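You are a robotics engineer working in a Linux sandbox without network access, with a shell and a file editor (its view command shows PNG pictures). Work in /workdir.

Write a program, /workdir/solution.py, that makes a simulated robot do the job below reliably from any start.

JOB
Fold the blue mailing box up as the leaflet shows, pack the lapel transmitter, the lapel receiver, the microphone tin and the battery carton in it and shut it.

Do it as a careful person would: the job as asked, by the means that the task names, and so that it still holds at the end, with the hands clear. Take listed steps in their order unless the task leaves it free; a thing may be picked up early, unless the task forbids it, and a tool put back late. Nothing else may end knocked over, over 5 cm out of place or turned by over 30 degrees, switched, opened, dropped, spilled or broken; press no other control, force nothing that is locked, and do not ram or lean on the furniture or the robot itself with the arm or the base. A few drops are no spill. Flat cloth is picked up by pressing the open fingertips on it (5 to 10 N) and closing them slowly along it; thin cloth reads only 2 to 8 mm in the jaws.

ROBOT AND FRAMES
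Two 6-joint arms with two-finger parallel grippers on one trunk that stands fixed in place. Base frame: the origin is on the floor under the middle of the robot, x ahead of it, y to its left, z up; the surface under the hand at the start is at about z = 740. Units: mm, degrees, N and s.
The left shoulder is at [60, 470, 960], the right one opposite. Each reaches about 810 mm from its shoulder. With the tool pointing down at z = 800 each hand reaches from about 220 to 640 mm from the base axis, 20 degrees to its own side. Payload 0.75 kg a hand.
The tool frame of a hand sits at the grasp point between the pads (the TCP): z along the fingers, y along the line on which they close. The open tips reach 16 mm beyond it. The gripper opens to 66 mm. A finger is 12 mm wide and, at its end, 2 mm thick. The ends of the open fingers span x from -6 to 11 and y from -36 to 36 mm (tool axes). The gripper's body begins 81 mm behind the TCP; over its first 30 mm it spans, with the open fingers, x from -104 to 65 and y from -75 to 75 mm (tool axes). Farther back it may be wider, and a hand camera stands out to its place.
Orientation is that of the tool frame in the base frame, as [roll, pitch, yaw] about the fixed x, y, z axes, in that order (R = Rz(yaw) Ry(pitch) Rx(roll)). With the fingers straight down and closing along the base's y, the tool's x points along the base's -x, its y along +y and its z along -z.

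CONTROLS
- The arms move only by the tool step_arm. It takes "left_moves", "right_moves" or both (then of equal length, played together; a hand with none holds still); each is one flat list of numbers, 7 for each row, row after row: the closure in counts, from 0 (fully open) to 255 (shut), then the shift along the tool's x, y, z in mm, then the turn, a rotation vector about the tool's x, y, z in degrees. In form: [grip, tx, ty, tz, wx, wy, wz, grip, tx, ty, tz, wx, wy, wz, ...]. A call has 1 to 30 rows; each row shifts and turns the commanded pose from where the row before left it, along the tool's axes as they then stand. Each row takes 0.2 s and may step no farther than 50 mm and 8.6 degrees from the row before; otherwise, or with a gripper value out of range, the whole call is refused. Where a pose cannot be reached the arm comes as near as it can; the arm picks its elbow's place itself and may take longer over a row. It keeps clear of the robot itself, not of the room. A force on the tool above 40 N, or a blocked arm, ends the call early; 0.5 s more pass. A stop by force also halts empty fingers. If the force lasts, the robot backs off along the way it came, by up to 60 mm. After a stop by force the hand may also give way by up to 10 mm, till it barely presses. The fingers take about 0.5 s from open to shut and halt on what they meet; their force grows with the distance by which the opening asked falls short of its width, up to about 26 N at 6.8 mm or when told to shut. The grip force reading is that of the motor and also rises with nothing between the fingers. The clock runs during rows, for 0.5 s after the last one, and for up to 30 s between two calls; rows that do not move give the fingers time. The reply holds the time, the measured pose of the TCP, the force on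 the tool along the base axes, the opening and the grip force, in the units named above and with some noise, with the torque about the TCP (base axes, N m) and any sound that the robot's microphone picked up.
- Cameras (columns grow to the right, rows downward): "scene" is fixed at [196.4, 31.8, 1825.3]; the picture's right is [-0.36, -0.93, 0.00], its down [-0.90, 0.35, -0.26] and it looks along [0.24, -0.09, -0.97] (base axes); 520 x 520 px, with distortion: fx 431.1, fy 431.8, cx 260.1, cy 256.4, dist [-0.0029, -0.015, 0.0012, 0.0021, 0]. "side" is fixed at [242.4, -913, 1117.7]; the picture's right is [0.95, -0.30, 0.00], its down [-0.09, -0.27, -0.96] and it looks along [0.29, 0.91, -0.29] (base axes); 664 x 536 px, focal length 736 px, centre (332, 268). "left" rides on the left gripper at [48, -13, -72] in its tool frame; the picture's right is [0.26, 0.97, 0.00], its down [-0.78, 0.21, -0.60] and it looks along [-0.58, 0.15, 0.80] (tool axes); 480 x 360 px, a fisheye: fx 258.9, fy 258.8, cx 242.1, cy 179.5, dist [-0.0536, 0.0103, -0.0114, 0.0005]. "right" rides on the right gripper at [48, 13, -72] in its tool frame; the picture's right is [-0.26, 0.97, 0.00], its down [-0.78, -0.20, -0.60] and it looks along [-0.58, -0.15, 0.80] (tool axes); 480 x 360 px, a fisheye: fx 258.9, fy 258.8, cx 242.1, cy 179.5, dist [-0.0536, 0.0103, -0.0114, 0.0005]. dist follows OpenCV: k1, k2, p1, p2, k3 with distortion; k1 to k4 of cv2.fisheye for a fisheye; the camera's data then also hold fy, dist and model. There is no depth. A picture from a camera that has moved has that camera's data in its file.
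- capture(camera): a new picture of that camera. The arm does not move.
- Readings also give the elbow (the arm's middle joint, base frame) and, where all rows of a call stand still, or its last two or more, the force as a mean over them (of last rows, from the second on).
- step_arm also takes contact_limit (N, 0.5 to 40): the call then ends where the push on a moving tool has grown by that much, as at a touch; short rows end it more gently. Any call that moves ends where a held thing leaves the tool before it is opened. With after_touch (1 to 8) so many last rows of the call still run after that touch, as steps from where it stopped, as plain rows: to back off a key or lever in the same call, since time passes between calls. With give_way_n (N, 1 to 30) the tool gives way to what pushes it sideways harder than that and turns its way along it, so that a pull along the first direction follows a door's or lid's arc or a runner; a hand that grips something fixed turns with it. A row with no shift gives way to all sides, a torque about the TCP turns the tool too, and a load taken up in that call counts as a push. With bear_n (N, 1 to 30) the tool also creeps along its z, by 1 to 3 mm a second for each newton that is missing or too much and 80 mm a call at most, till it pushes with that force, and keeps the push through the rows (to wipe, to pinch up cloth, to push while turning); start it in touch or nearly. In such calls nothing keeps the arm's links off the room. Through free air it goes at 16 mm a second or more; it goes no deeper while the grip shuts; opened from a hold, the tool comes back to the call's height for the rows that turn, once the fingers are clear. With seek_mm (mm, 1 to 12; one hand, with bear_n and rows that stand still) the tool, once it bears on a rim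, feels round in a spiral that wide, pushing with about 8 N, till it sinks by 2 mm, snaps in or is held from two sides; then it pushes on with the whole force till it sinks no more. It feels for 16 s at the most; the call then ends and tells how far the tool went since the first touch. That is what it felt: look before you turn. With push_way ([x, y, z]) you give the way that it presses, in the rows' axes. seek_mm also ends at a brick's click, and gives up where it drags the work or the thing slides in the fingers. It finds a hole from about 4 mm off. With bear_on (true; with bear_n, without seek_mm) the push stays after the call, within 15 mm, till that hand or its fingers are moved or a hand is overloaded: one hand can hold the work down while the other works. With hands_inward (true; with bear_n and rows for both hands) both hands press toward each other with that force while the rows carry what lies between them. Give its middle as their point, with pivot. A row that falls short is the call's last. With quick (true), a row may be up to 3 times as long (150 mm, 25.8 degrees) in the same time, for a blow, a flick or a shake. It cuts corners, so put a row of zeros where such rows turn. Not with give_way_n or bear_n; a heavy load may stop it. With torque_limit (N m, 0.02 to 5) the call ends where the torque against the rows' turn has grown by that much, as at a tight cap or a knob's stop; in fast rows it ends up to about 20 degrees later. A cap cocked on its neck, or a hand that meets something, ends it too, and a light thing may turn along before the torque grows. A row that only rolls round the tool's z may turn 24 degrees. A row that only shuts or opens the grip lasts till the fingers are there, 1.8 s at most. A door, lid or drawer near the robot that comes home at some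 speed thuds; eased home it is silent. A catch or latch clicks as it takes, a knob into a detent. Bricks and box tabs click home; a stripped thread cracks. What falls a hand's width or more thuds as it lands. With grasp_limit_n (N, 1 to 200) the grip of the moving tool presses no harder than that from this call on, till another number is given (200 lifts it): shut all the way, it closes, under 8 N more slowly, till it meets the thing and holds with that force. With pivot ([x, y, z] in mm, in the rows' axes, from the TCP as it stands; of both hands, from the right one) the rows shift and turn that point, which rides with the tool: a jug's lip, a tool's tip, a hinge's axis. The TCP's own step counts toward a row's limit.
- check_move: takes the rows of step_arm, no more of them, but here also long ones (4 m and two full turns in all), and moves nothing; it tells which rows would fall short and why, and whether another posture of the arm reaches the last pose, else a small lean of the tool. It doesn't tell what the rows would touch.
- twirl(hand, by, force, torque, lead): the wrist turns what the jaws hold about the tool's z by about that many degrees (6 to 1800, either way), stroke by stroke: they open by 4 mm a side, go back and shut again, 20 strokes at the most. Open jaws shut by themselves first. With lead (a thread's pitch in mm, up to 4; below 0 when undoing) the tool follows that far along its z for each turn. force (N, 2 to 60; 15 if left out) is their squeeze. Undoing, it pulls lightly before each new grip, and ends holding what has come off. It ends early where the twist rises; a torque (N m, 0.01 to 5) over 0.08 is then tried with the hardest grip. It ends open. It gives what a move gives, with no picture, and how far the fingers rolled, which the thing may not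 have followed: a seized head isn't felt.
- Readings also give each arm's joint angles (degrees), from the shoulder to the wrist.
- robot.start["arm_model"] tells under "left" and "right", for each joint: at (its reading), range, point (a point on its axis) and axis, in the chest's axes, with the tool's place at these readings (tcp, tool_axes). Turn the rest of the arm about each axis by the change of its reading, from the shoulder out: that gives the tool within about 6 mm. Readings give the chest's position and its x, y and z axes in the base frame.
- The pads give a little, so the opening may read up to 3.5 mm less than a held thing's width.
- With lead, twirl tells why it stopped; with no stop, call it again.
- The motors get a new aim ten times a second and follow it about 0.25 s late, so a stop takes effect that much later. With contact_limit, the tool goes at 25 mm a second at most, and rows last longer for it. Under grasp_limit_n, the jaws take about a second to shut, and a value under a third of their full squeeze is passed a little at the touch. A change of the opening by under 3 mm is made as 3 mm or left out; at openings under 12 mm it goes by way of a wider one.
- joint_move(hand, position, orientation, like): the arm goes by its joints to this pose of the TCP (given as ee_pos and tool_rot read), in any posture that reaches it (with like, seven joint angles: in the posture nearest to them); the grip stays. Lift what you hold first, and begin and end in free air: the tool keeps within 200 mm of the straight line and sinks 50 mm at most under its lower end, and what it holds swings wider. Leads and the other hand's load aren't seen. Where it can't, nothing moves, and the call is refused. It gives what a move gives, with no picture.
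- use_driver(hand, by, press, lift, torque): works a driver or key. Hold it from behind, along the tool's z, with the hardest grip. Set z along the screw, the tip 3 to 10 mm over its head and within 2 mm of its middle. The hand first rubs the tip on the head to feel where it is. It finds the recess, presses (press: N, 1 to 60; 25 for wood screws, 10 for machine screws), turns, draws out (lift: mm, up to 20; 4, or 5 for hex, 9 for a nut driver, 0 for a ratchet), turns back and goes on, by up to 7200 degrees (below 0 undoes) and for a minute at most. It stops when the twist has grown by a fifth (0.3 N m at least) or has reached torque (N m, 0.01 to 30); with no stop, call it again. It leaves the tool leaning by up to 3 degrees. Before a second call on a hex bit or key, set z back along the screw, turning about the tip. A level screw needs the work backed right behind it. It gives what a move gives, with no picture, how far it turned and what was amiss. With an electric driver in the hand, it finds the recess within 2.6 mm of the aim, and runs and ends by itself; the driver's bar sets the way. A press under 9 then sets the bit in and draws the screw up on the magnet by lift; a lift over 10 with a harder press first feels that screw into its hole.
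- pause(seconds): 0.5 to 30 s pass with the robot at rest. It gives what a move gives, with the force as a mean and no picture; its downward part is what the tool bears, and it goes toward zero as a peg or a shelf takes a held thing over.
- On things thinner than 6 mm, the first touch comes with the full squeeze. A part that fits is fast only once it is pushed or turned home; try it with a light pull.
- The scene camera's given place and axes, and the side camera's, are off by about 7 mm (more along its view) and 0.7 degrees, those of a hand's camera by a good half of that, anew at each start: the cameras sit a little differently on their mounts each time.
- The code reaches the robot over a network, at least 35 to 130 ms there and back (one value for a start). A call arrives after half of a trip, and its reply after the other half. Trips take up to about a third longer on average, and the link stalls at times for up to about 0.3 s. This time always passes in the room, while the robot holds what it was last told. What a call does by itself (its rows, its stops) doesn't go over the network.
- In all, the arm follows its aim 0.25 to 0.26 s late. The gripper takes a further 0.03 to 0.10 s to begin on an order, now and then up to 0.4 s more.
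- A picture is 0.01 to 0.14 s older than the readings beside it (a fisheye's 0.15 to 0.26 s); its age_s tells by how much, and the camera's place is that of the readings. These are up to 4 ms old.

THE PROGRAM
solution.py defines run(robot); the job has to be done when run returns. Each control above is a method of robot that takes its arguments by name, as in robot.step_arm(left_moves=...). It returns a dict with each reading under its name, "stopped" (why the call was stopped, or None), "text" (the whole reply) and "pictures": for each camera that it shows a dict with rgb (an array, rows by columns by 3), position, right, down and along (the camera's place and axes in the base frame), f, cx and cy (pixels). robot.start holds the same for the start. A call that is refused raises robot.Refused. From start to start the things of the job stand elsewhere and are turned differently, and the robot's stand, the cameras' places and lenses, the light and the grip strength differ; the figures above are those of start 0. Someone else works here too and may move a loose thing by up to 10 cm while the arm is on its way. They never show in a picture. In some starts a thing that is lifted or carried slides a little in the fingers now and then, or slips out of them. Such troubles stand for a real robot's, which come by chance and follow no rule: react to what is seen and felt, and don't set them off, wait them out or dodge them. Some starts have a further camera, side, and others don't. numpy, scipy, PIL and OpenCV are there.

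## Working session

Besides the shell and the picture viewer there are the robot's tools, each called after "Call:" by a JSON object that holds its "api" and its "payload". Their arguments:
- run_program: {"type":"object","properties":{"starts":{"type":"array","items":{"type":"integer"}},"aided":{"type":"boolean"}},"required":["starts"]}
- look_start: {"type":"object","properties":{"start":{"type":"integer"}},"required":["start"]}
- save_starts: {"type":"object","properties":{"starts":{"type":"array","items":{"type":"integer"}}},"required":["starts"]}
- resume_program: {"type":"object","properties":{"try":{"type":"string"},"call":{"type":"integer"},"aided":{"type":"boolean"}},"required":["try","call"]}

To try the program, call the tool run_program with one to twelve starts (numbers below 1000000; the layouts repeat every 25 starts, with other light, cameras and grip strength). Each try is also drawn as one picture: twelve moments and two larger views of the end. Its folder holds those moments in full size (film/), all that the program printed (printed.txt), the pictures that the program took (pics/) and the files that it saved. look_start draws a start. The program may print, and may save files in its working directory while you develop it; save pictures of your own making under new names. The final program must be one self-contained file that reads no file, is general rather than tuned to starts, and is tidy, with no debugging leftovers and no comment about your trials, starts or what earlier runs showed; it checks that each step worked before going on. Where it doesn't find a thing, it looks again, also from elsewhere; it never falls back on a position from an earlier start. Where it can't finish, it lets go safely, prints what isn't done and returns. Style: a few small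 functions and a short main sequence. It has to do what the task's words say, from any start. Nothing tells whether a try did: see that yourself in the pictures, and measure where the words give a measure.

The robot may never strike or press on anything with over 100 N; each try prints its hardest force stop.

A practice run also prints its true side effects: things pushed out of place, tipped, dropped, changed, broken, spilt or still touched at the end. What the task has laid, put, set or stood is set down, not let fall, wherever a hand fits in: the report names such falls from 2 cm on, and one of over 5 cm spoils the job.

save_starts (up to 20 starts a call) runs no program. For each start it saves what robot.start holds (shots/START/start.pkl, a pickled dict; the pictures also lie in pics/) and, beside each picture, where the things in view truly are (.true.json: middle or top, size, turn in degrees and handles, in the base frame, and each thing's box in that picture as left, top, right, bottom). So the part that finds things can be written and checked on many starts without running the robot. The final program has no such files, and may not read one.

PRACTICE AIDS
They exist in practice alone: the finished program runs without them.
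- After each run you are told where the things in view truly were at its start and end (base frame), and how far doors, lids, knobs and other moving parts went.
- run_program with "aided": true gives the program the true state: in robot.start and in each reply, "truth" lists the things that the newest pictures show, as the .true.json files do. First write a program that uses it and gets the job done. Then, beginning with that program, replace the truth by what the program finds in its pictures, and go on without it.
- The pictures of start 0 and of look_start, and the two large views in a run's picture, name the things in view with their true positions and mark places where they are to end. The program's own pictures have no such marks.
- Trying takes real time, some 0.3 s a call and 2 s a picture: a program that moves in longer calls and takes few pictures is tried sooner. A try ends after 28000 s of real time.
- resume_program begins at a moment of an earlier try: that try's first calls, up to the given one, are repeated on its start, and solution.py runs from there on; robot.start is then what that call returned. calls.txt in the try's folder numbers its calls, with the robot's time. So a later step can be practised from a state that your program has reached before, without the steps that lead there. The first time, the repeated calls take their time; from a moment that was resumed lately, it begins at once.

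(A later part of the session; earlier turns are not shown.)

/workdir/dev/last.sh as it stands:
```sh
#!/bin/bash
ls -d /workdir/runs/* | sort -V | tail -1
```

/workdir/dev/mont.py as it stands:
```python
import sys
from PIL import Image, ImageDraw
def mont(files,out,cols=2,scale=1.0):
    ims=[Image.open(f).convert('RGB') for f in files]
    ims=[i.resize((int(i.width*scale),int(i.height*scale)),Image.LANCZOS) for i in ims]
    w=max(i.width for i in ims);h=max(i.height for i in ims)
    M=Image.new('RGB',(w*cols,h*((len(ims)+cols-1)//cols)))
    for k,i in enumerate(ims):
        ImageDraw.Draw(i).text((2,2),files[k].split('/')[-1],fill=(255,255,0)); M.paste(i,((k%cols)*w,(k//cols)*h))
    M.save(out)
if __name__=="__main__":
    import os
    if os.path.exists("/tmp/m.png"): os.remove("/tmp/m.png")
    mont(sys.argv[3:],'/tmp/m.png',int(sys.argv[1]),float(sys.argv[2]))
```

```bash
cd /workdir; R=$(dev/last.sh); echo $R; sed -e 's/[LR][FB]ear=[0-9]* //g;s/Fw=[0-9]* //;s/inw=[0-9]* //;s/wtop=[0-9]*//;s/[LR]side=[0-9]* //g' $R/log.txt; python3 dev/mont.py 3 0.7 $R/s_*120_side.png $R/s_*153_side.png $R/s_*166_side.png $R/s_*172_side.png $R/s_*pressed_side.png $R/s_*later_side.png
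```

```text
/workdir/runs/048_start10
# rim tip [ -2.7 -76.7  57.3] err [-2.7  0.3  1.3] w 39.8 | [411.0, -66.0] 0.0 
# gripped tip [-95.6 195.4  19.8] err [ 0.4  0.4 -0.2] w 1.9 | [412.0, -66.0] 0.0 Lwing=91 flap=95 
# lifted tip [-95.7 135.7 104.1] err [ 0.3  4.4 -0.9] w 1.9 | [412.0, -66.0] 0.0 tilt 2 Bw=47 Lwing=91 lid=7 flap=95 
# let go tip [-94.4 176.8 119.7] err [ 1.6  1.3 -1.3] w 33.9 | [412.0, -66.0] 0.0 Bw=12 Lwing=89 flap=95 
# upright tip [  2.5  88.2 158.8] err [ 2.5  3.6 -0.4] w 0.0 | [416.0, -70.0] -2.0 Bw=83 Lwing=89 lid=10 flap=95 Rwing=87 
# shut 120 tip [  5.4  37.  144.8] err [ 5.4  5.  -1.1] w 0.0 | [416.0, -70.0] -2.0 Bw=90 Lwing=89 lid=27 flap=95 Rwing=87 
# shut 145 tip [  3.3   0.6 114.8] err [ 3.3  2.6 -0.7] w 0.0 | [416.0, -69.0] -2.0 Bw=90 Lwing=89 lid=53 flap=95 Rwing=88 
saved over resume at 385
# shut 153 tip [  2.8  -6.9 103.3] err [2.8 2.7 0.3] w 0.0 | [416.0, -70.0] -2.0 Bw=90 Lwing=89 lid=61 flap=95 Rwing=88 
# shut 160 tip [  3.6 -13.7  92.4] err [3.6 1.2 1. ] w 0.0 | [417.0, -72.0] -2.0 Bw=90 Lwing=89 lid=68 flap=95 Rwing=88 
# shut 166 tip [  4.4 -17.9  85.8] err [4.4 0.3 4.9] w 0.0 | [418.0, -74.0] -2.0 Bw=90 Lwing=89 lid=72 flap=95 Rwing=88 
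# shut 172 tip [  7.4 -23.4  85.6] err [ 7.4 -2.9 15.4] w 0.0 | [421.0, -80.0] -2.0 Bw=90 Lwing=89 lid=72 flap=95 Rwing=88 
# shut 180 tip [ 10.6 -29.9  85.6] err [10.6 -8.2 30. ] w 0.0 | [424.0, -87.0] -2.0 Bw=90 Lwing=89 lid=72 flap=95 Rwing=88 
# pressed tip [ 10.7 -29.7  85.8] err [10.7 -8.  30.2] w 0.0 | [424.0, -87.0] -2.0 Bw=90 Lwing=89 lid=72 flap=95 Rwing=88 
saved pressed resume at 404
# off tip [  3.8 -19.  128.1] err [3.8 2.7 2.6] w 0.0 | [419.0, -121.0] -1.0 Bw=75 Lwing=89 lid=56 flap=91 Rwing=87 
# later tip [  3.6 -20.4 132.6] err [3.6 1.2 7. ] w 0.0 | [419.0, -122.0] -1.0 Bw=74 Lwing=89 lid=56 flap=91 Rwing=87 
saved shut resume at 411
```

```bash
cd /workdir; ls; ls dev; wc -l dev/*.py; cat dev/mk.sh dev/last.sh
```

```text
__pycache__
dev
pics
runs
shots
solution.py
start0
base0.py
c1.py
cam0.py
e1.py
e2.py
e3.py
last.sh
mk.sh
mont.py
old
p0_core.py
p1_move.py
p2_see.py
p3_calib.py
p4_fold.py
p5_shut.py
t_ba.py
t_ba2.py
t_calib.py
t_check.py
t_outline.py
t_sysid.py
t_sysid2.py
t_top.py
x_util.py
   12 dev/base0.py
    4 dev/c1.py
   27 dev/cam0.py
    8 dev/e1.py
    3 dev/e2.py
   12 dev/e3.py
   14 dev/mont.py
  249 dev/p0_core.py
  195 dev/p1_move.py
   90 dev/p2_see.py
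   47 dev/p3_calib.py
  293 dev/p4_fold.py
   60 dev/p5_shut.py
   32 dev/t_ba.py
   26 dev/t_ba2.py
   36 dev/t_calib.py
   51 dev/t_check.py
   27 dev/t_outline.py
   22 dev/t_sysid.py
   27 dev/t_sysid2.py
   13 dev/t_top.py
   51 dev/x_util.py
 1299 total
#!/bin/bash
cd /workdir; cat dev/p[0-9]*.py dev/x_util.py "$@" > solution.py; python3 -m py_compile solution.py
#!/bin/bash
ls -d /workdir/runs/* | sort -V | tail -1
```

```bash
cd /workdir; cat dev/p0_core.py dev/p1_move.py
```

```text
import numpy as np
import cv2
from scipy.optimize import least_squares
from scipy.spatial.transform import Rotation

TABLE = 740.0
HANDS = ('left', 'right')
SIDE = {'left': 1, 'right': -1}
UP = np.array([0.0, 0.0, 1.0])


# ---------------------------------------------------------------- geometry

def unit(v):
    v = np.asarray(v, float)
    return v / np.linalg.norm(v)


def rot(axis, degrees):
    return Rotation.from_rotvec(unit(axis) * np.radians(degrees)).as_matrix()


def frame(position=(0, 0, 0), axes=None):
    T = np.eye(4)
    T[:3, 3] = position
    if axes is not None:
        T[:3, :3] = axes
    return T


def inverse(T):
    return frame(-T[:3, :3].T @ T[:3, 3], T[:3, :3].T)


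def apply(T, points):
    return np.asarray(points, float) @ T[:3, :3].T + T[:3, 3]


def turn_about(point, axis, degrees):
    R = rot(axis, degrees)
    return frame(point - R @ np.asarray(point, float), R)


def twist(v):
    """The frame of a shift (mm) and a rotation vector (degrees)."""
    return frame(v[:3], Rotation.from_rotvec(np.radians(v[3:6])).as_matrix())


def untwist(T):
    return np.r_[T[:3, 3], np.degrees(Rotation.from_matrix(T[:3, :3]).as_rotvec())]


def blend(A, B, share):
    return A @ twist(untwist(inverse(A) @ B) * share)


def flat_pose(x, y, yaw):
    return frame((x, y, TABLE), rot(UP, yaw))


def yaw_of(T):
    return np.degrees(np.arctan2(T[1, 0], T[0, 0]))


def wrap(degrees):
    return (degrees + 180) % 360 - 180


def tool_axes(heading, slope, roll=0.0):
    """Fingers pointing towards a compass heading and down by a slope; at roll 0
    they close level, with the camera below and the bracket above them."""
    level = np.array([[0, 0, 1.0], [0, 1, 0], [-1, 0, 0]])
    return rot(UP, heading) @ rot((0, 1, 0), slope) @ level @ rot(UP, roll)


def aim(along, closing):
    """Tool axes with the fingers along one direction, closing as nearly as can be along another."""
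    z = unit(along)
    y = unit(closing - z * np.dot(closing, z))
    return np.c_[np.cross(y, z), y, z]


def cos_sin(degrees):
    return np.cos(np.radians(degrees)), np.sin(np.radians(degrees))


# ---------------------------------------------------------------- cameras

def camera_pose(pic):
    u, _, vt = np.linalg.svd(np.array([pic['right'], pic['down'], pic['along']], float).T)
    return frame(pic['position'], u @ vt)


def project(pic, camera, points):
    c = apply(inverse(camera), points)
    d = pic.get('dist')
    if pic.get('model') == 'fisheye':
        r = np.hypot(c[..., 0], c[..., 1]) + 1e-9
        t = np.minimum(np.arctan2(r, c[..., 2]), 1.35)
        q = t * t
        s = t * (1 + q * (d[0] + q * (d[1] + q * (d[2] + q * d[3])))) / r
        x, y = c[..., 0] * s, c[..., 1] * s
    else:
        z = np.maximum(c[..., 2], 1.0)
        x, y = c[..., 0] / z, c[..., 1] / z
        if d is not None:
            q = np.minimum(x * x + y * y, 1.5)
            k = 1 + q * (d[0] + q * (d[1] + q * d[4]))
            x, y = (x * k + 2 * d[2] * x * y + d[3] * (q + 2 * x * x),
                    y * k + d[2] * (q + 2 * y * y) + 2 * d[3] * x * y)
    return np.stack([pic['f'] * x + pic['cx'], pic.get('fy', pic['f']) * y + pic['cy']], -1)


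def rays(pic, camera, pixels):
    K = np.array([[pic['f'], 0, pic['cx']], [0, pic.get('fy', pic['f']), pic['cy']], [0, 0, 1.0]])
    px = np.asarray(pixels, float).reshape(-1, 1, 2)
    d = np.array(pic.get('dist', np.zeros(5)), float)
    undo = cv2.fisheye.undistortPoints if pic.get('model') == 'fisheye' else cv2.undistortPoints
    xy = undo(px, K, d).reshape(-1, 2)
    v = np.c_[xy, np.ones(len(xy))] @ camera[:3, :3].T
    return v / np.linalg.norm(v, axis=1, keepdims=True)


def on_plane(pic, camera, pixels, z):
    v = rays(pic, camera, pixels)
    return camera[:3, 3] + v * ((z - camera[2, 3]) / v[:, 2:3])


# ---------------------------------------------------------------- kinematics

LIMITS = np.array([[-175, 175], [-104, 70], [2, 178], [-175, 175], [-105, 126], [-175, 175]], float)
UPPER_ARM, FOREARM, WRIST_TO_TCP = np.hypot(300, 60), 300.0, 199.7
ELBOW_SET = np.degrees(np.arctan2(60, 300))


def links(hand, q):
    """Frames of the six joints and of the tool, at these joint readings."""
    s = SIDE[hand]
    steps = (((60, 470 * s, 960), UP, -s * q[0]), ((0, 0, 0), (0, 1, 0), q[1]),
             ((60, 0, 300), (0, 1, 0), q[2] - 90), ((200, 0, 0), (1, 0, 0), -s * q[3]),
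             ((100, 0, 0), (0, 1, 0), q[4]), ((WRIST_TO_TCP, 0, 0), (1, 0, 0), -s * q[5]))
    T, out = np.eye(4), []
    for shift, axis, angle in steps:
        T = T @ frame(shift, rot(axis, angle))
        out.append(T)
    return out + [T @ frame(axes=tool_axes(0, 0))]


def joints_for(hand, T, near=None):
    """Joint angles (elbow up; the wrist as near as can be to a posture) for a tool pose,
    and the reach to spare in mm."""
    s = SIDE[hand]
    w = T[:3, 3] - WRIST_TO_TCP * T[:3, 2] - (60, 470 * s, 960)
    heading, out, span = np.degrees(np.arctan2(w[1], w[0])), np.hypot(w[0], w[1]), np.linalg.norm(w)
    spare = UPPER_ARM + FOREARM - span
    at_shoulder = np.degrees(np.arccos(np.clip((UPPER_ARM**2 + span**2 - FOREARM**2) / (2 * UPPER_ARM * span), -1, 1)))
    at_elbow = np.degrees(np.arccos(np.clip((UPPER_ARM**2 + FOREARM**2 - span**2) / (2 * UPPER_ARM * FOREARM), -1, 1)))
    lean = 90 - np.degrees(np.arctan2(w[2], out)) - at_shoulder - ELBOW_SET
    bend = 180 - at_elbow + ELBOW_SET
    M = (rot(UP, heading) @ rot((0, 1, 0), lean + bend - 90)).T @ T[:3, :3] @ tool_axes(0, 0).T
    pitch = np.degrees(np.arccos(np.clip(M[0, 0], -1, 1)))
    roll = np.degrees(np.arctan2(M[1, 0], -M[2, 0]))
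    spin = np.degrees(np.arctan2(M[0, 1], M[0, 2]))
    if abs(wrap(-s * roll - (0 if near is None else near[3]))) > (120 if near is None else 90):
        roll, pitch, spin = wrap(roll + 180), -pitch, wrap(spin + 180)
    return np.array([-s * heading, lean, bend, -s * roll, pitch, -s * spin]), spare


def block(x, y, z, spacing=12.0):
    """Points on the surface of a block with these spans."""
    axes = [np.linspace(a, b, max(2, int(abs(b - a) / spacing) + 2)) for a, b in (x, y, z)]
    grid = np.stack(np.meshgrid(*axes, indexing='ij'), -1).reshape(-1, 3)
    return grid[np.any((grid == grid.min(0)) | (grid == grid.max(0)), axis=1)]


FINGER_PROFILE = np.array([[15, -1, 8, 1.2], [0, -6, 11, 7], [-25, -12, 15, 16], [-42, -15, 21, 23],
                           [-50, -16, 24, 26], [-81, -18, 23, 26]], float)


def finger_points():
    """The surface of the finger on the +y side, shut: its section at each z is given by FINGER_PROFILE."""
    points = []
    for z in np.r_[15:-50:-4, -50:-82:-8]:
        x0, x1, thick = (np.interp(-z, -FINGER_PROFILE[:, 0], FINGER_PROFILE[:, k]) for k in (1, 2, 3))
        points.append(block((x0, x1), (0, thick), (z, z), 7.0))
    return np.unique(np.concatenate(points), axis=0)


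FINGER = finger_points()
BODY = np.concatenate([block((-22, 24), (-68, 68), (-81, -97)), block((-30, 24), (-32, 32), (-97, -200), 18),
                       block((36, 62), (-24, 24), (-62, -90)), block((-104, -30), (-23, 23), (-84, -135), 15)])


def hand_points(width):
    return np.concatenate([FINGER + (0, width / 2, 0), (FINGER + (0, width / 2, 0)) * (1, -1, 1), BODY])


def arm_balls(hand, q):
    """Centres of balls (some 35 mm in radius) that fill the forearm and the wrist."""
    frames = links(hand, q)
    return np.concatenate([np.linspace(frames[2][:3, 3], frames[4][:3, 3], 8), [apply(frames[5], (-150, 0, 0))]])


# ---------------------------------------------------------------- the box

CARD = 2.6
HALF_W, HALF_D, WALL = 101.5, 81.5, 53.0


def rectangle(x0, x1, y0, y1):
    return [(x0, y0), (x1, y0), (x1, y1), (x0, y1)]


def symmetric(half):
    return half + [(-x, y) for x, y in reversed(half)]


def blank_panels():
    """Each panel: its parent, a point and the axis of its crease, and its outline on the flat blank.
    The box's x runs along the front wall and its y towards the lid."""
    panels = {
        'base': (None, None, None, rectangle(-HALF_W, HALF_W, -HALF_D, HALF_D)),
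        'front': ('base', (0, -81.5), (-1, 0), rectangle(-100.5, 100.5, -134.7, -81.5)),
        'rim': ('front', (0, -134.7), (-1, 0), rectangle(-98.5, 98.5, -141.5, -134.7)),
        'inner': ('rim', (0, -141.5), (-1, 0), symmetric(
            [(98, -141.5), (95, -192.6), (73, -192.6), (72, -195.5), (40, -195.5), (39, -192.6)])),
        'back': ('base', (0, 81.5), (1, 0), rectangle(-100.5, 100.5, 81.5, 134.5)),
        'lid': ('back', (0, 134.5), (1, 0), rectangle(-96, 96, 134.5, 287.5)),
        'flap': ('lid', (0, 287.5), (1, 0), symmetric([(92, 287.5), (80, 332)]))}
    wing = [(96, 138.5), (110, 146.5), (122, 159), (141, 190.5), (141, 263), (96, 280)]
    ear = [(103.5, 78.5), (152.7, 78.5), (152.7, 119), (142.5, 137.5), (103.5, 137.5)]
    for s, mark in ((1, '+'), (-1, '-')):
        panels['side' + mark] = ('base', (s * HALF_W, 0), (0, -s), rectangle(s * HALF_W, s * 154.5, -78.5, 78.5))
        panels['wing' + mark] = ('lid', (s * 96, 0), (0, -s), [(s * x, y) for x, y in wing])
        for e, end in ((1, 'back'), (-1, 'front')):
            panels[end + ' ear' + mark] = ('side' + mark, (0, e * 78.5), (e, 0), [(s * x, e * y) for x, y in ear])
    return panels


PANELS = blank_panels()


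def panel_frames(folds):
    """Where each panel of the blank gets to with the creases folded by these angles."""
    out = {}
    for name, (parent, point, axis, _) in PANELS.items():
        out[name] = np.eye(4) if parent is None else out[parent] @ turn_about(
            np.r_[point, CARD / 2], np.r_[axis, 0], folds.get(name, 0.0))
    return out


# ---------------------------------------------------------------- motion

LINK_MASSES = ((1, 0.79, (20, 0, 210)), (2, 0.32, (105, 0, 0)), (3, 0.41, (50, 0, 0)),
               (4, 0.115, (46, 0, 10)), (5, 0.85, (75, 0, 20)))


def joint_axes(hand, frames):
    s = -SIDE[hand]
    return np.array([T[:3, :3] @ a for T, a in zip(
        frames, ((0, 0, s), (0, 1, 0), (0, 1, 0), (s, 0, 0), (0, 1, 0), (s, 0, 0)))])


def weight_torques(hand, q):
    frames = links(hand, q)
    axes, out = joint_axes(hand, frames), np.zeros(6)
    for link, mass, centre in LINK_MASSES:
        arms = (apply(frames[link], centre) - np.array([T[:3, 3] for T in frames[:link + 1]])) / 1000
        out[:link + 1] += np.sum(axes[:link + 1] * np.cross(arms, (0, 0, -9.81 * mass)), axis=1)
    return out


def force_torques(hand, q, force):
    frames = links(hand, q)
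    arms = (frames[-1][:3, 3] - np.array([T[:3, 3] for T in frames[:6]])) / 1000
    return np.sum(joint_axes(hand, frames) * np.cross(arms, force), axis=1)


OPEN = 66.0
SAG = np.array([0, 0.155, 0.07, 0.2, 0.22, 0])
GIVE = np.array([0.5, 0.33, 0.25, 0.8, 0.6, 0])
DRAG = np.array([0.32, 0.16, 0.37, 0.18, 0.09, 0.38])
DRAG_BY_LOAD = np.array([0, 0.067, 0.017, 0.06, 0.03, 0])


class Arm:
    """One arm: its calibration, the pose it was told and the pose that is meant by it."""

    def __init__(self, hand, start):
        self.hand, self.errors = hand, np.zeros(15)
        self.width = OPEN
        self.restart(start)

    def restart(self, reply):
        self.posture = self.strained = self.angles(reply) + self.errors[:6]
        self.way, self.lost = np.zeros(6), True
        self.told = self.order_for(self.pose(reply), np.zeros(3))

    def angles(self, reply):
        return np.delete(reply[self.hand + '_joint angles'], 2)

    def reading(self, reply):
        axes = Rotation.from_euler('xyz', reply[self.hand + '_tool_rot'], degrees=True).as_matrix()
        return frame(reply[self.hand + '_ee_pos'], axes)

    def correction(self, q, errors):
        return frame(errors[6:9]) @ links(self.hand, q + errors[:6])[-1] @ inverse(links(self.hand, q)[-1])

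    def pose(self, reply):
        return self.correction(self.angles(reply), self.errors) @ self.reading(reply)

    def camera(self, pic, errors=None):
        e = self.errors if errors is None else errors
        return self.correction(pic['joints'], e) @ camera_pose(pic) @ twist(e[9:15])

    def joints(self, T, near=None):
        return joints_for(self.hand, frame(-self.errors[6:9]) @ T, near)[0]

    def tool(self, q):
        return frame(self.errors[6:9]) @ links(self.hand, q)[-1]

    def order_for(self, T, push):
        """The pose to tell the arm so that, with its errors, sag and friction, it truly
        gets to T and pushes there with that force."""
        q = self.joints(T, self.posture)
        weight, effort = weight_torques(self.hand, q), force_torques(self.hand, q, push)
        strained = q + GIVE * effort
        self.way = np.clip(self.way + wrap(strained - self.strained) / 0.15, -1, 1)
        self.meant, self.posture, self.strained, self.push = T, q, strained, push
        lead = self.way * (DRAG + DRAG_BY_LOAD * np.abs(weight - effort)) - SAG * weight
        return links(self.hand, strained - self.errors[:6] + lead)[-1]


class Mark:
    """A point of a hand's path: the tool's pose, its push there and the opening (None: as before)."""

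    def __init__(self, pose, push=(0, 0, 0), width=None):
        self.pose, self.push, self.width = pose, np.asarray(push, float), width

    def shifted(self, shift):
        return Mark(frame(shift) @ self.pose, width=self.width)


class Arms:
    """Both arms: turns paths of true poses into rows."""

    def __init__(self, robot):
        self.robot, self.last = robot, robot.start
        self.arm = {h: Arm(h, robot.start) for h in HANDS}

    def pose(self, hand):
        return self.arm[hand].pose(self.last)

    def here(self, hand):
        arm = self.arm[hand]
        return Mark(arm.meant, arm.push, arm.width)

    def force(self, hand):
        return np.array(self.last.get(hand + '_mean force', self.last[hand + '_contact_force']))

    def width(self, hand):
        return self.last[hand + '_width']

    def picture(self, camera):
        pic = self.robot.capture(camera=camera)['pictures'][camera]
        if camera in HANDS:
            pic['joints'] = self.arm[camera].angles(self.last)
        return pic

    def wait(self, seconds):
        self.last = self.robot.pause(seconds=seconds)

    def send(self, orders, **options):
        moves = {}
        for h, steps in orders.items():
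            arm, rows = self.arm[h], []
            for T, width in steps:
                rows += [np.clip(255 * (1 - width / OPEN), 0, 255), *untwist(inverse(arm.told) @ T)]
                arm.told = T
            moves[h + '_moves'] = [float(v) for v in rows]
        self.last = self.robot.step_arm(**moves, **options)
        log_reply(self)
        short = [h for h in orders if self.last['stopped'] or h + ' hand out of reach' in self.last['text']]
        for h in short:
            self.arm[h].restart(self.last)
        return not short

    def find_aim(self, hand):
        """After a move that was cut short, the arm's aim isn't known: this tells it a new one outright."""
        arm = self.arm[hand]
        arm.told, arm.lost = arm.order_for(arm.meant, np.zeros(3)), False
        self.last = self.robot.joint_move(
            hand=hand, position=arm.told[:3, 3].tolist(), like=self.last[hand + '_joint angles'],
            orientation=Rotation.from_matrix(arm.told[:3, :3]).as_euler('xyz', degrees=True).tolist())

    def move(self, paths, step=20.0, turn=6.0, rest=0, **options):
        """Moves the hands through their lists of marks, together."""
        paths = {h: [p] if isinstance(p, Mark) else p for h, p in paths.items()}
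        orders = {h: [] for h in paths}
        for i in range(max(len(p) for p in paths.values())):
            legs = {h: (self.here(h), p[min(i, len(p) - 1)]) for h, p in paths.items()}
            n = max(rows_between(a, b, step, turn) for a, b in legs.values())
            for h, (a, b) in legs.items():
                self.arm[h].width = a.width if b.width is None else b.width
                for t in np.arange(1, n + 1) / n:
                    order = self.arm[h].order_for(blend(a.pose, b.pose, t), a.push + (b.push - a.push) * t)
                    orders[h].append((order, a.width + (self.arm[h].width - a.width) * t))
        orders = self.within_row_limits({h: o + o[-1:] * rest for h, o in orders.items()})
        for first in range(0, len(next(iter(orders.values()))), 30):
            if not self.send({h: o[first:first + 30] for h, o in orders.items()}, **options):
                return False
        return True

    def insist(self, hand, most):
        """Pushes harder, up to a force, where the hand has been held back from its mark."""
        here = self.here(hand)
        push = here.push + 0.55 * (here.pose - self.pose(hand))[:3, 3]
        self.move({hand: Mark(here.pose, push * min(1.0, most / np.linalg.norm(push)))}, rest=2)

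    def travel(self, goals, clear=TABLE + 110, **options):
        """A long move by the joints, with the TCP kept above a height on the way."""
        paths = {}
        for h, goal in goals.items():
            arm = self.arm[h]
            ends = [frame((0, 0, max(0, clear - T[2, 3]))) @ T for T in (arm.meant, goal.pose)]
            a, b = arm.joints(ends[0], arm.posture), arm.joints(ends[1])
            way = [arm.tool(a + (b - a) * t) for t in np.linspace(0, 1, 9)]
            paths[h] = [Mark(frame((0, 0, max(0, clear - T[2, 3]))) @ T, width=goal.width if i else None)
                        for i, T in enumerate(way)] + [goal]
        return self.move(paths, step=40, turn=8, **options)

    def within_row_limits(self, orders):
        out = {h: [(self.arm[h].told, None)] for h in orders}
        for steps in zip(*orders.values()):
            legs = {h: (out[h][-1][0], T, width) for h, (T, width) in zip(orders, steps)}
            n = max(rows_between(Mark(a), Mark(b), 48, 8.3) for a, b, _ in legs.values())
            for h, (a, b, width) in legs.items():
                out[h] += [(blend(a, b, k / n), width) for k in range(1, n + 1)]
        return {h: o[1:] for h, o in out.items()}


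def rows_between(a, b, step, turn):
    gap = untwist(inverse(a.pose) @ b.pose)
    return int(max(np.linalg.norm(gap[:3]) / step, np.linalg.norm(gap[3:]) / turn, np.linalg.norm(b.push - a.push) / 6)) + 1
```

```bash
cd /workdir; cat dev/p2_see.py dev/p3_calib.py
```

```text
# ---------------------------------------------------------------- seeing the box

def blueness(rgb):
    """Above 0 on the blue card, below 0 on wood."""
    v = rgb.astype(np.float32)
    return (v[..., 2] - v[..., 0]) / (v[..., 2] + v[..., 0] + 20)


def sample(image, pixels):
    px = np.asarray(pixels, np.float32)
    flat = px.reshape(-1, px.shape[-2], 2)
    out = cv2.remap(image, flat[..., 0], flat[..., 1], cv2.INTER_LINEAR, borderMode=cv2.BORDER_CONSTANT)
    return out.reshape(px.shape[:-1] + image.shape[2:])


def outline_samples(spacing=7.0):
    """Points along the panels' borders: panel, place on the blank, and direction of the border."""
    names, points, along = [], [], []
    for name, (_, _, _, outline) in PANELS.items():
        corners = np.array(outline, float)
        for a, b in zip(corners, np.roll(corners, -1, axis=0)):
            n = max(1, int(np.linalg.norm(b - a) / spacing))
            for k in range(n):
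                names.append(name)
                points.append(a + (b - a) * (k + 0.5) / n)
                along.append(unit(b - a))
    return np.array(names), np.array(points), np.array(along)


EDGE_PANEL, EDGE_POINT, EDGE_ALONG = outline_samples()


def edge_points(folds):
    """The borders' points on the card's two faces, and points a little further along, in the box's frame."""
    frames = panel_frames(folds)
    T = np.array([frames[n] for n in EDGE_PANEL])
    middle = np.einsum('nij,nj->ni', T[:, :3, :2], EDGE_POINT) + T[:, :3, 3] + T[:, :3, 2] * CARD / 2
    return middle, np.einsum('nij,nj->ni', T[:, :3, :2], EDGE_ALONG), T[:, :3, 2] * CARD / 2


def silhouette(pic, camera, folds, scale=2):
    """The box's mask in a picture, with the camera given in the box's frame."""
    h, w = pic['rgb'].shape[:2]
    mask = np.zeros((h * scale, w * scale), np.uint8)
    middle, _, half = edge_points(folds)
    for name, T in panel_frames(folds).items():
        corners = np.array(PANELS[name][3], float)
        border = np.concatenate([np.linspace(a, b, 10, endpoint=False) for a, b in zip(corners, np.roll(corners, -1, 0))])
        for z in (0, CARD):
            px = project(pic, camera, apply(T, np.c_[border, np.full(len(border), z)]))
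            cv2.fillPoly(mask, [np.round(np.clip((px + 0.5) * scale - 0.5, -5000, 5000) * 8).astype(np.int32)], 1, shift=3)
    return cv2.resize(mask.astype(np.float32), (w, h), interpolation=cv2.INTER_AREA)


def match_edges(pic, camera, folds, reach):
    """For the points of the box's silhouette: where card turns to wood near them.
    Gives their numbers, the face they lie on, the picture's normals and the pixels found."""
    middle, along, half = edge_points(folds)
    px = project(pic, camera, middle)
    tangent = project(pic, camera, middle + along) - px
    normal = np.c_[tangent[:, 1], -tangent[:, 0]] / (np.linalg.norm(tangent, axis=1, keepdims=True) + 1e-9)
    face = np.sum((project(pic, camera, middle + half) - px) * normal, axis=1)
    mask = silhouette(pic, camera, folds)
    probe = (np.abs(face)[:, None] + np.array([2.0, 4.0, 7.0]))[..., None] * normal[:, None]
    ahead, behind = sample(mask, px[:, None] + probe), sample(mask, px[:, None] - probe)
    out = np.where(ahead.max(1) < 0.3, 1, 0) - np.where(behind.max(1) < 0.3, 1, 0)
    normal = normal * out[:, None]
    start = px + np.abs(face)[:, None] * normal
    steps = np.arange(-reach - 4, reach + 4.01, 0.5)
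    rgb = sample(pic['rgb'].astype(np.float32), start[:, None] + steps[None, :, None] * normal[:, None])
    blue, light = blueness(rgb), rgb.max(axis=2)
    card, wood = (blue > 0.1) & (light > 30), (blue < -0.04) & (light > 70)
    edge = card[:, :-14] & card[:, 2:-12] & wood[:, 12:-2] & wood[:, 14:]
    red = rgb[..., 0]
    rise = np.where(edge, red[:, 9:-5] - red[:, 5:-9], 0) * np.exp(-0.5 * (steps[7:-7] / (0.8 * reach + 1))**2)
    best = rise.argmax(axis=1)
    good = np.flatnonzero((out != 0) & (rise.max(axis=1) > 8) & (apply(inverse(camera), middle)[:, 2] > 25))
    window = red[good[:, None], best[good, None] + np.arange(15)]
    low, high = window[:, :3].mean(1, keepdims=True), window[:, -3:].mean(1, keepdims=True)
    share = np.clip((window - low) / np.maximum(high - low, 1), 0, 1)
    offset = steps[best[good] + 14] + 0.25 - 0.5 * share.sum(axis=1)
    return good, np.sign(face * out)[good], normal[good], start[good] + offset[:, None] * normal[good]


def edge_errors(pic, camera, folds, match):
    good, face, normal, found = match
    middle, _, half = edge_points(folds)
    return np.sum((project(pic, camera, middle[good] + face[:, None] * half[good]) - found) * normal, axis=1)


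# ---------------------------------------------------------------- calibration

ERROR_SIZES = np.r_[0.4, 0.5, 0.6, 1.0, 2.5, 3.5, 6, 6, 4, 3, 3, 4, 0.4, 0.4, 0.4]


def calibrate(arm, pics, box):
    """Fits the arm's joint offsets, base place and camera mount to its pictures of the flat blank."""
    x = arm.errors / ERROR_SIZES
    for reach in (40, 25, 12, 6, 3):
        cameras = [inverse(box) @ arm.camera(p, x * ERROR_SIZES) for p in pics]
        matches = [match_edges(p, c, {}, reach) for p, c in zip(pics, cameras)]
        middle, _, half = edge_points({})
        points = [apply(box, middle[m[0]] + m[1][:, None] * half[m[0]]) for m in matches]

        def errors(x):
            return np.concatenate([np.sum((project(p, arm.camera(p, x * ERROR_SIZES), P) - m[3]) * m[2], axis=1)
                                   for p, P, m in zip(pics, points, matches)] + [x * 0.7])
        fit = least_squares(errors, x, loss='soft_l1' if reach > 10 else 'cauchy', f_scale=max(0.7, reach / 8), max_nfev=8)
        x = fit.x
    arm.errors = x * ERROR_SIZES
    return np.median(np.abs(fit.fun)), len(fit.fun)


def survey(arms, box):
    for h in HANDS:
        s, pics = SIDE[h], []
        shoulder = np.array([60, 470 * s])
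        centre = apply(box, (0, 60, 0))[:2]
        heading = np.degrees(np.arctan2(*(centre - shoulder)[::-1]))
        for back, height, turn, slope, roll in ((40, 200, 0, 55, 0), (60, 120, -25 * s, 50, -60 * s), (40, 130, 0, 80, -90 * s),
                                                (0, 100, 0, 50, 0), (40, 130, 0, 75, 90 * s), (20, 150, 25 * s, 50, 60 * s)):
            axes = tool_axes(heading + turn, slope, roll)
            T = frame(np.r_[centre - back * unit(np.r_[axes[:2, 2]]), TABLE + height], axes)
            while joints_for(h, T)[1] < 15:
                T[:2, 3] -= 10 * unit(centre - shoulder)
            arms.travel({h: Mark(T)}, clear=TABLE + 80, rest=2)
            pics.append(arms.picture(h))
        arms.travel({h: PARKED[h]})
        log('calib', h, calibrate(arms.arm[h], pics, box), arms.arm[h].errors)
        arm = arms.arm[h]
        arm.meant, arm.posture = arms.pose(h), arm.joints(arms.pose(h))
        arm.strained = arm.posture


PARKED = {h: Mark(frame((270, 440 * SIDE[h], 930), tool_axes(0, 90))) for h in HANDS}
```

```bash
cd /workdir; cat dev/p4_fold.py
```

```text
# ---------------------------------------------------------------- folding

SIGN = {1: '+', -1: '-'}


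class Box:
    """The box's frame has x away from the robot and y towards the lid, so it is
    a mirrored frame where the lid lies to the right."""

    def __init__(self, x, y, yaw, mirror):
        self.place, self.mirror, self.folds = np.array([x, y, yaw], float), mirror, {}
        self.lid_hand, self.front_hand = HANDS[::mirror]

    def pose(self, place=None):
        return flat_pose(*(self.place if place is None else place)) @ np.diag([1, self.mirror, 1, 1])

    def mark(self, point, axes, tip, push=(0, 0, 0), width=None):
        """Puts a point of the tool (tip) at a point of the box."""
        B = self.pose()
        R = B[:3, :3] @ axes
        return Mark(frame(apply(B, point) - R @ np.asarray(tip, float), R * (1, self.mirror, 1)), B[:3, :3] @ push, width)


def fingertip(axes, y=0.0):
    """The lowest corner of a fingertip, in the tool's frame."""
    return np.array([3.5 - 4.5 * np.clip(axes[2, 0] / 0.15, -1, 1), y, 15.0])


class Crease:
    """A crease of the flat blank, seen from the place where a finger works on it."""

    def __init__(self, point, outward, reach):
        self.point, self.out, self.reach = np.r_[point, CARD / 2], np.r_[outward, 0.0], reach

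    def ways(self, angle):
        """The directions along the panel and of its folding, at this angle."""
        c, s = cos_sin(angle)
        return c * self.out + s * UP, c * UP - s * self.out

    def at(self, angle, radius, behind=0.0):
        along, onward = self.ways(angle)
        return self.point + radius * along - behind * onward

    def push(self, angle, onward, inward=0.0):
        return np.dot((-inward, onward), self.ways(angle))


def hold_down(arms, box, hand, spot, heading, slope=60, roll=0, force=18):
    axes = tool_axes(heading, slope, roll)
    tip = fingertip(axes)
    arms.travel({hand: box.mark((*spot, 40), axes, tip, width=0)})
    arms.move({hand: [box.mark((*spot, 6), axes, tip), box.mark((*spot, CARD), axes, tip, (0, 0, -force))]}, step=12)


def let_go(arms, hand, height=70):
    here = arms.here(hand)
    arms.move({hand: [here.shifted((0, 0, 0)), here.shifted((0, 0, height))]}, step=15)


def prying_axes(crease, lean, flip, undercut=15):
    """An open hand over a panel's edge, with the outer finger's pad tilted up towards it.
    The hand leans along the crease by an angle. Gives the axes and that finger's tip."""
    (c, s), (cl, sl) = cos_sin(undercut), cos_sin(lean)
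    along = cl * (-s * crease.out - c * UP) + sl * np.cross(UP, crease.out)
    axes = aim(along, flip * (c * crease.out - s * UP))
    return axes, fingertip(axes, flip * OPEN / 2)


def pry(arms, box, hand, holder, crease, lean, flip, force=12, angle=28):
    """Presses a fingertip against a flat panel's edge and lifts it by friction till the crease gives.
    If the edge slips off, the finger springs inwards, and it begins again."""
    axes, tip = prying_axes(crease, lean, flip)
    out, edge = crease.out, crease.at(0, crease.reach, CARD / 2)
    held, outward = arms.here(holder), box.pose()[:3, :3] @ out
    arms.travel({hand: box.mark(edge + 9 * out + 25 * UP, axes, tip, width=OPEN)})
    for _ in range(5):
        arms.move({hand: [box.mark(edge + 9 * out + 3 * UP, axes, tip), box.mark(edge + 8 * out, axes, tip, -6 * UP)]}, step=8)
        arms.move({hand: box.mark(edge, axes, tip, -force * out - 6 * UP), holder: Mark(held.pose, held.push + 0.6 * force * outward)},
                  step=3, rest=1)
        arms.move({hand: [box.mark(crease.at(a, crease.reach, 1), axes, tip, crease.push(a, 2 + a / 20, force))
                          for a in (1, *np.linspace(6, angle, 4))]}, step=8)
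        caught = (arms.here(hand).pose - arms.pose(hand))[:3, 3] @ outward < 7
        log_state(arms, box, 'pried %s' % caught, hand, tip)
        arms.move({hand: box.mark(edge + 9 * out + 8 * UP, axes, tip), holder: held}, step=5)
        if caught:
            break
    log_state(arms, box, 'released', hand, tip)


def fold_over(arms, box, hand, holder, crease, lean, flip, angle, seconds=6.0):
    """Gets a finger under a panel that stands off the table, overbends it, and eases it back."""
    axes, tip = prying_axes(crease, lean, flip)
    r, held = crease.reach - 12, arms.here(holder)

    def at(a, radius, behind=2.0, push=(0, 0, 0)):
        width = np.interp(a, (75, 140), (OPEN, 30))
        return box.mark(crease.at(a, radius, behind), axes, tip * (1, width / OPEN, 1), push, width)
    way = [at(0, crease.reach + 4, 0), at(0, crease.reach - 3, 0, -2 * crease.out)]
    way += [at(a, r + 7 * (a < 50), 2 + 12 * max(0, 1 - a / 75), crease.push(a, 3.5 + a / 75, 2 * (a < 60))) for a in np.linspace(28, angle, 10)]
    arms.move({hand: way, holder: [Mark(held.pose, held.push - 0.7 * m.push * (1, 1, 0)) for m in way]}, step=6)
    if seconds:
        for _ in range(4):
            arms.wait(seconds / 4)
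            arms.insist(hand, 14)
    log_state(arms, box, 'folded', hand, tip * (1, 30 / OPEN, 1))
    arms.move({hand: [at(a, r) for a in np.linspace(angle - 10, 0.43 * angle, 5)], holder: held}, step=8)
    let_go(arms, hand, 60)


def park(arms, *hands):
    arms.travel({h: PARKED[h] for h in hands})
    for h in hands:
        if arms.arm[h].lost:
            arms.find_aim(h)
            arms.move({h: PARKED[h]})


def slide(arms, box, holder, goal):
    """Slides the box to a place under the hand that holds it down."""
    held, start = arms.here(holder), arms.pose(holder)
    wanted, done = np.r_[goal - box.place[:2], 0.0], np.zeros(3)
    for force in (5, 8, 11):
        if np.linalg.norm(wanted - done) > 4:
            push = -8 * UP + force * unit(wanted - done)
            arms.move({holder: [Mark(frame(shift) @ held.pose, push) for shift in (done, wanted)]}, step=10, rest=1)
            done = (arms.pose(holder) - start)[:3, 3] * (1, 1, 0)
    arms.move({holder: Mark(frame(done) @ held.pose, held.push)})
    box.place[:2] += done[:2]


def raise_side(arms, box, s):
    hand, holder = box.front_hand, box.lid_hand
    y, lean, heading = (-35, 35, -65) if s > 0 else (25, -10, -85)
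    crease = Crease((s * HALF_W, y), (s, 0), 53)
    hold_down(arms, box, holder, (-35 * s, y), heading, 52)
    if s < 0:
        slide(arms, box, holder, (428, box.place[1]))
    locate(arms, box)
    pry(arms, box, hand, holder, crease, lean, 1)
    locate(arms, box)
    fold_over(arms, box, hand, holder, crease, lean, 1, 149)
    park(arms, hand)
    let_go(arms, holder)
    box.folds.update({'side' + SIGN[s]: 92, 'front ear' + SIGN[s]: -30, 'back ear' + SIGN[s]: -30})
    log_state(arms, box, 'side', hand, np.zeros(3))


def turn_ear(arms, box, hand, s, e, angle):
    """Sweeps an ear round with the shut fingers and overbends it. The tips push it low down and rise
    at first, so that the side stays upright and the ear's corner stays off the flat wall under it."""
    def at(a, push=0.0, lift=0.0):
        c, n = cos_sin(a)
        axes = tool_axes(-e * (90 - s * np.interp(a, (-45, 10, 30, 150), (8, -16, -16, 33))), 50)
        along, onward = np.array([-s * n, e * c, 0]), np.array([-s * c, -e * n, 0])
        hinge = (s * 103, e * 78.5, np.interp(a, (5, 40, 75), (7, 13, 5)) + lift)
        return box.mark(hinge + 48 * along - 3 * onward, axes, fingertip(axes), push * (onward - UP * (a > 60)), 0)
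    arms.travel({hand: at(-62, lift=20)})
    arms.move({hand: [at(-62)] + [at(a, 1.5) for a in (-45, -30, -15, 5, 15, 25, 40)]}, step=6, rest=1)
    log_state(arms, box, 'ear 40', hand, fingertip(tool_axes(0, 50)))
    arms.move({hand: [at(a, 1.5) for a in np.linspace(55, angle, 7)]}, step=8)
    arms.wait(3)
    log_state(arms, box, 'ear', hand, fingertip(tool_axes(0, 50)))
    arms.move({hand: [at(a, lift=2) for a in np.linspace(angle - 15, 65, 6)] + [at(60, lift=75)]}, step=12)
    box.folds[('front', 'back')[e > 0] + ' ear' + SIGN[s]] = 90


def turn_ears(arms, box, e):
    hand, holder = (box.lid_hand, box.front_hand)[::e]
    hold_down(arms, box, holder, (0, -50 * e), 75 * e, 55, force=14)
    if e > 0:
        slide(arms, box, holder, (415, -25 * box.mirror))
    locate(arms, box)
    for s in (1, -1):
        turn_ear(arms, box, hand, s, e, 140)
    park(arms, hand)
    let_go(arms, holder)
    park(arms, holder)
    log_state(arms, box, 'ears', hand, np.zeros(3))


def lock_tabs(arms, box, hand):
    """Pinches the inner wall to the front wall, low down. Leaning outwards eases the tabs over the base,
    leaning inwards drives them into their slots."""
    def at(lean, width, y=-78.0, z=5.0, push=(0, 0, 0)):
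        c, s = cos_sin(90 - lean)
        return box.mark((0, y, z), aim((0, c, -s), np.array([0, s, c])), (3.5, 0, 15), push, width)
    def st(tag):
        log_state(arms, box, tag, hand, (3.5, 0, 15)); log('      ', arms.force(hand), arms.last[hand + '_grip_force'])
    st('rolled')
    arms.move({hand: [at(0, 36, -67, 11), at(0, 36, -67, 4, -2 * UP)]}, step=5, rest=1)
    st('low')
    arms.move({hand: [at(0, 20, -73), at(0, 0)]}, step=3, rest=3)
    st('pinch')
    for lean in (6, 12, 0, -5, -10, 0):
        arms.move({hand: at(lean, 0)}, rest=2)
        st('lean %d' % lean)
    arms.move({hand: [at(0, 30, z=6), at(0, 30, z=70)]}, step=8)
    st('let go')


def roll_front(arms, box):
    """Raises the front wall with the upper fingertip, rolls the inner wall over the ears
    and pinches the two together, so that the tabs go home."""
    hand, holder = box.front_hand, box.lid_hand
    crease = Crease((0, -HALF_D), (0, -1), 111.1)
    hold_down(arms, box, holder, (0, 45), -75, 52)
    slide(arms, box, holder, (410, -80 * box.mirror))
    locate(arms, box)
    pry(arms, box, hand, holder, crease, 0, -1, force=12, angle=36)
    fold_over(arms, box, hand, holder, crease, 0, -1, 80, seconds=0)
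    log_state(arms, box, 'front up', hand, np.zeros(3))
    locate(arms, box)

    def at(point, slope, width, push=(0, 0, 0)):
        c, s = cos_sin(slope)
        return box.mark(point, aim((0, c, -s), np.array([0, s, c])), (3.5, width / 2, 15), push, width)

    def rolled(b):
        (c, s), (ch, sh) = cos_sin(b), cos_sin(min(b - 13, 95))
        normal, r = np.array([0, -c, s]), np.interp(b, (0, 90), (38, 47))
        point = np.array([0, -HALF_D + 6.8 * sh + r * s, 54.5 + 6.8 * ch + r * c]) + 1.3 * normal
        slope = np.interp(b, (0, 90, 165), (60, 68, 90))
        width = np.interp(b, (45, 90), (50, 59)) if b < 90 else (point[1] + HALF_D + 1.3) / cos_sin(slope)[1]
        return at(point, slope, width, -5 * normal + (0, np.interp(b, (90, 180), (0, 5)), 0))
    arms.move({hand: [at(crease.at(70, 190), 60, 20), at(crease.at(25, 150), 55, 0), at(crease.at(25, 105), 55, 0)]})
    arms.move({hand: [at(crease.at(a, 97, 3), 55 + a / 18, np.interp(a, (45, 80), (0, 50)), crease.push(a, 2.5))
                      for a in np.linspace(35, 88, 7)]}, step=8)
    arms.move({hand: [rolled(b) for b in (*range(0, 160, 15), 160)]}, step=5, rest=1)
    save(arms, 'rolled', box=box)
    lock_tabs(arms, box, hand)
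    park(arms, hand)
    slide(arms, box, holder, (410, -125 * box.mirror))
    let_go(arms, holder)
    park(arms, holder)
    box.folds.update(front=90, rim=90, inner=90)
    log_state(arms, box, 'front', hand, np.zeros(3), ('scene', 'side'))


def raise_wing(arms, box, s):
    hand, holder = box.lid_hand, box.front_hand
    y, lean, heading = (238, -35, 65) if s > 0 else (207, 10, 85)
    crease = Crease((s * 96, y), (s, 0), 45)
    hold_down(arms, box, holder, (-35 * s, y), heading, 52)
    slide(arms, box, holder, (408 - 12 * s, -115 * box.mirror))
    locate(arms, box)
    pry(arms, box, hand, holder, crease, lean, -1)
    locate(arms, box)
    fold_over(arms, box, hand, holder, crease, lean, -1, 148)
    park(arms, hand)
    let_go(arms, holder)
    box.folds['wing' + SIGN[s]] = 88
    log_state(arms, box, 'wing', hand, np.zeros(3))


def raise_flap(arms, box):
    hand, holder = box.lid_hand, box.front_hand
    crease = Crease((-18, 287.5), (0, 1), 44.5)
    hold_down(arms, box, holder, (30, 202), 80, 50)
    locate(arms, box)
    pry(arms, box, hand, holder, crease, -18, 1)
    locate(arms, box)
    fold_over(arms, box, hand, holder, crease, -18, 1, 160)
    park(arms, hand)
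    let_go(arms, holder)
    box.folds['flap'] = 95
    log_state(arms, box, 'flap', hand, np.zeros(3))


def drag(arms, box, goal):
    """Slides the blank to a place with the shut fingers of both hands pressed on it."""
    spots = {box.lid_hand: (0, 210, CARD), box.front_hand: (0, -70, CARD)}
    axes = {}
    for h, spot in spots.items():
        way = apply(box.pose((box.place + goal) / 2), spot)[:2] - (60, 470 * SIDE[h])
        far = max(np.linalg.norm(apply(box.pose(p), spot)[:2] - (60, 470 * SIDE[h])) for p in (box.place, goal))
        axes[h] = tool_axes(np.degrees(np.arctan2(way[1], way[0])) - 15 * SIDE[h], np.interp(far, (560, 720), (75, 45)))

    def marks(place, height=0.0, push=(0, 0, 0)):
        return {h: Mark(frame(apply(box.pose(place), spots[h]) + height * UP - axes[h] @ fingertip(axes[h]), axes[h]), push, 0)
                for h in spots}
    arms.travel(marks(box.place, 35))
    steps = [marks(box.place, 4), marks(box.place, 0, (0, 0, -8))]
    steps += [marks(box.place + (goal - box.place) * t, 0, (0, 0, -8)) for t in np.linspace(0.125, 1, 8)]
    arms.move({h: [m[h] for m in steps] for h in spots}, step=10, rest=1)
    arms.move({h: [arms.here(h).shifted((0, 0, 0)), arms.here(h).shifted((0, 0, 60))] for h in spots}, step=15)
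    box.place = np.array(goal, float)
    park(arms, *HANDS)


def work_place(box):
    return np.array([390.0, -80.0 * box.mirror, 0.0])
```

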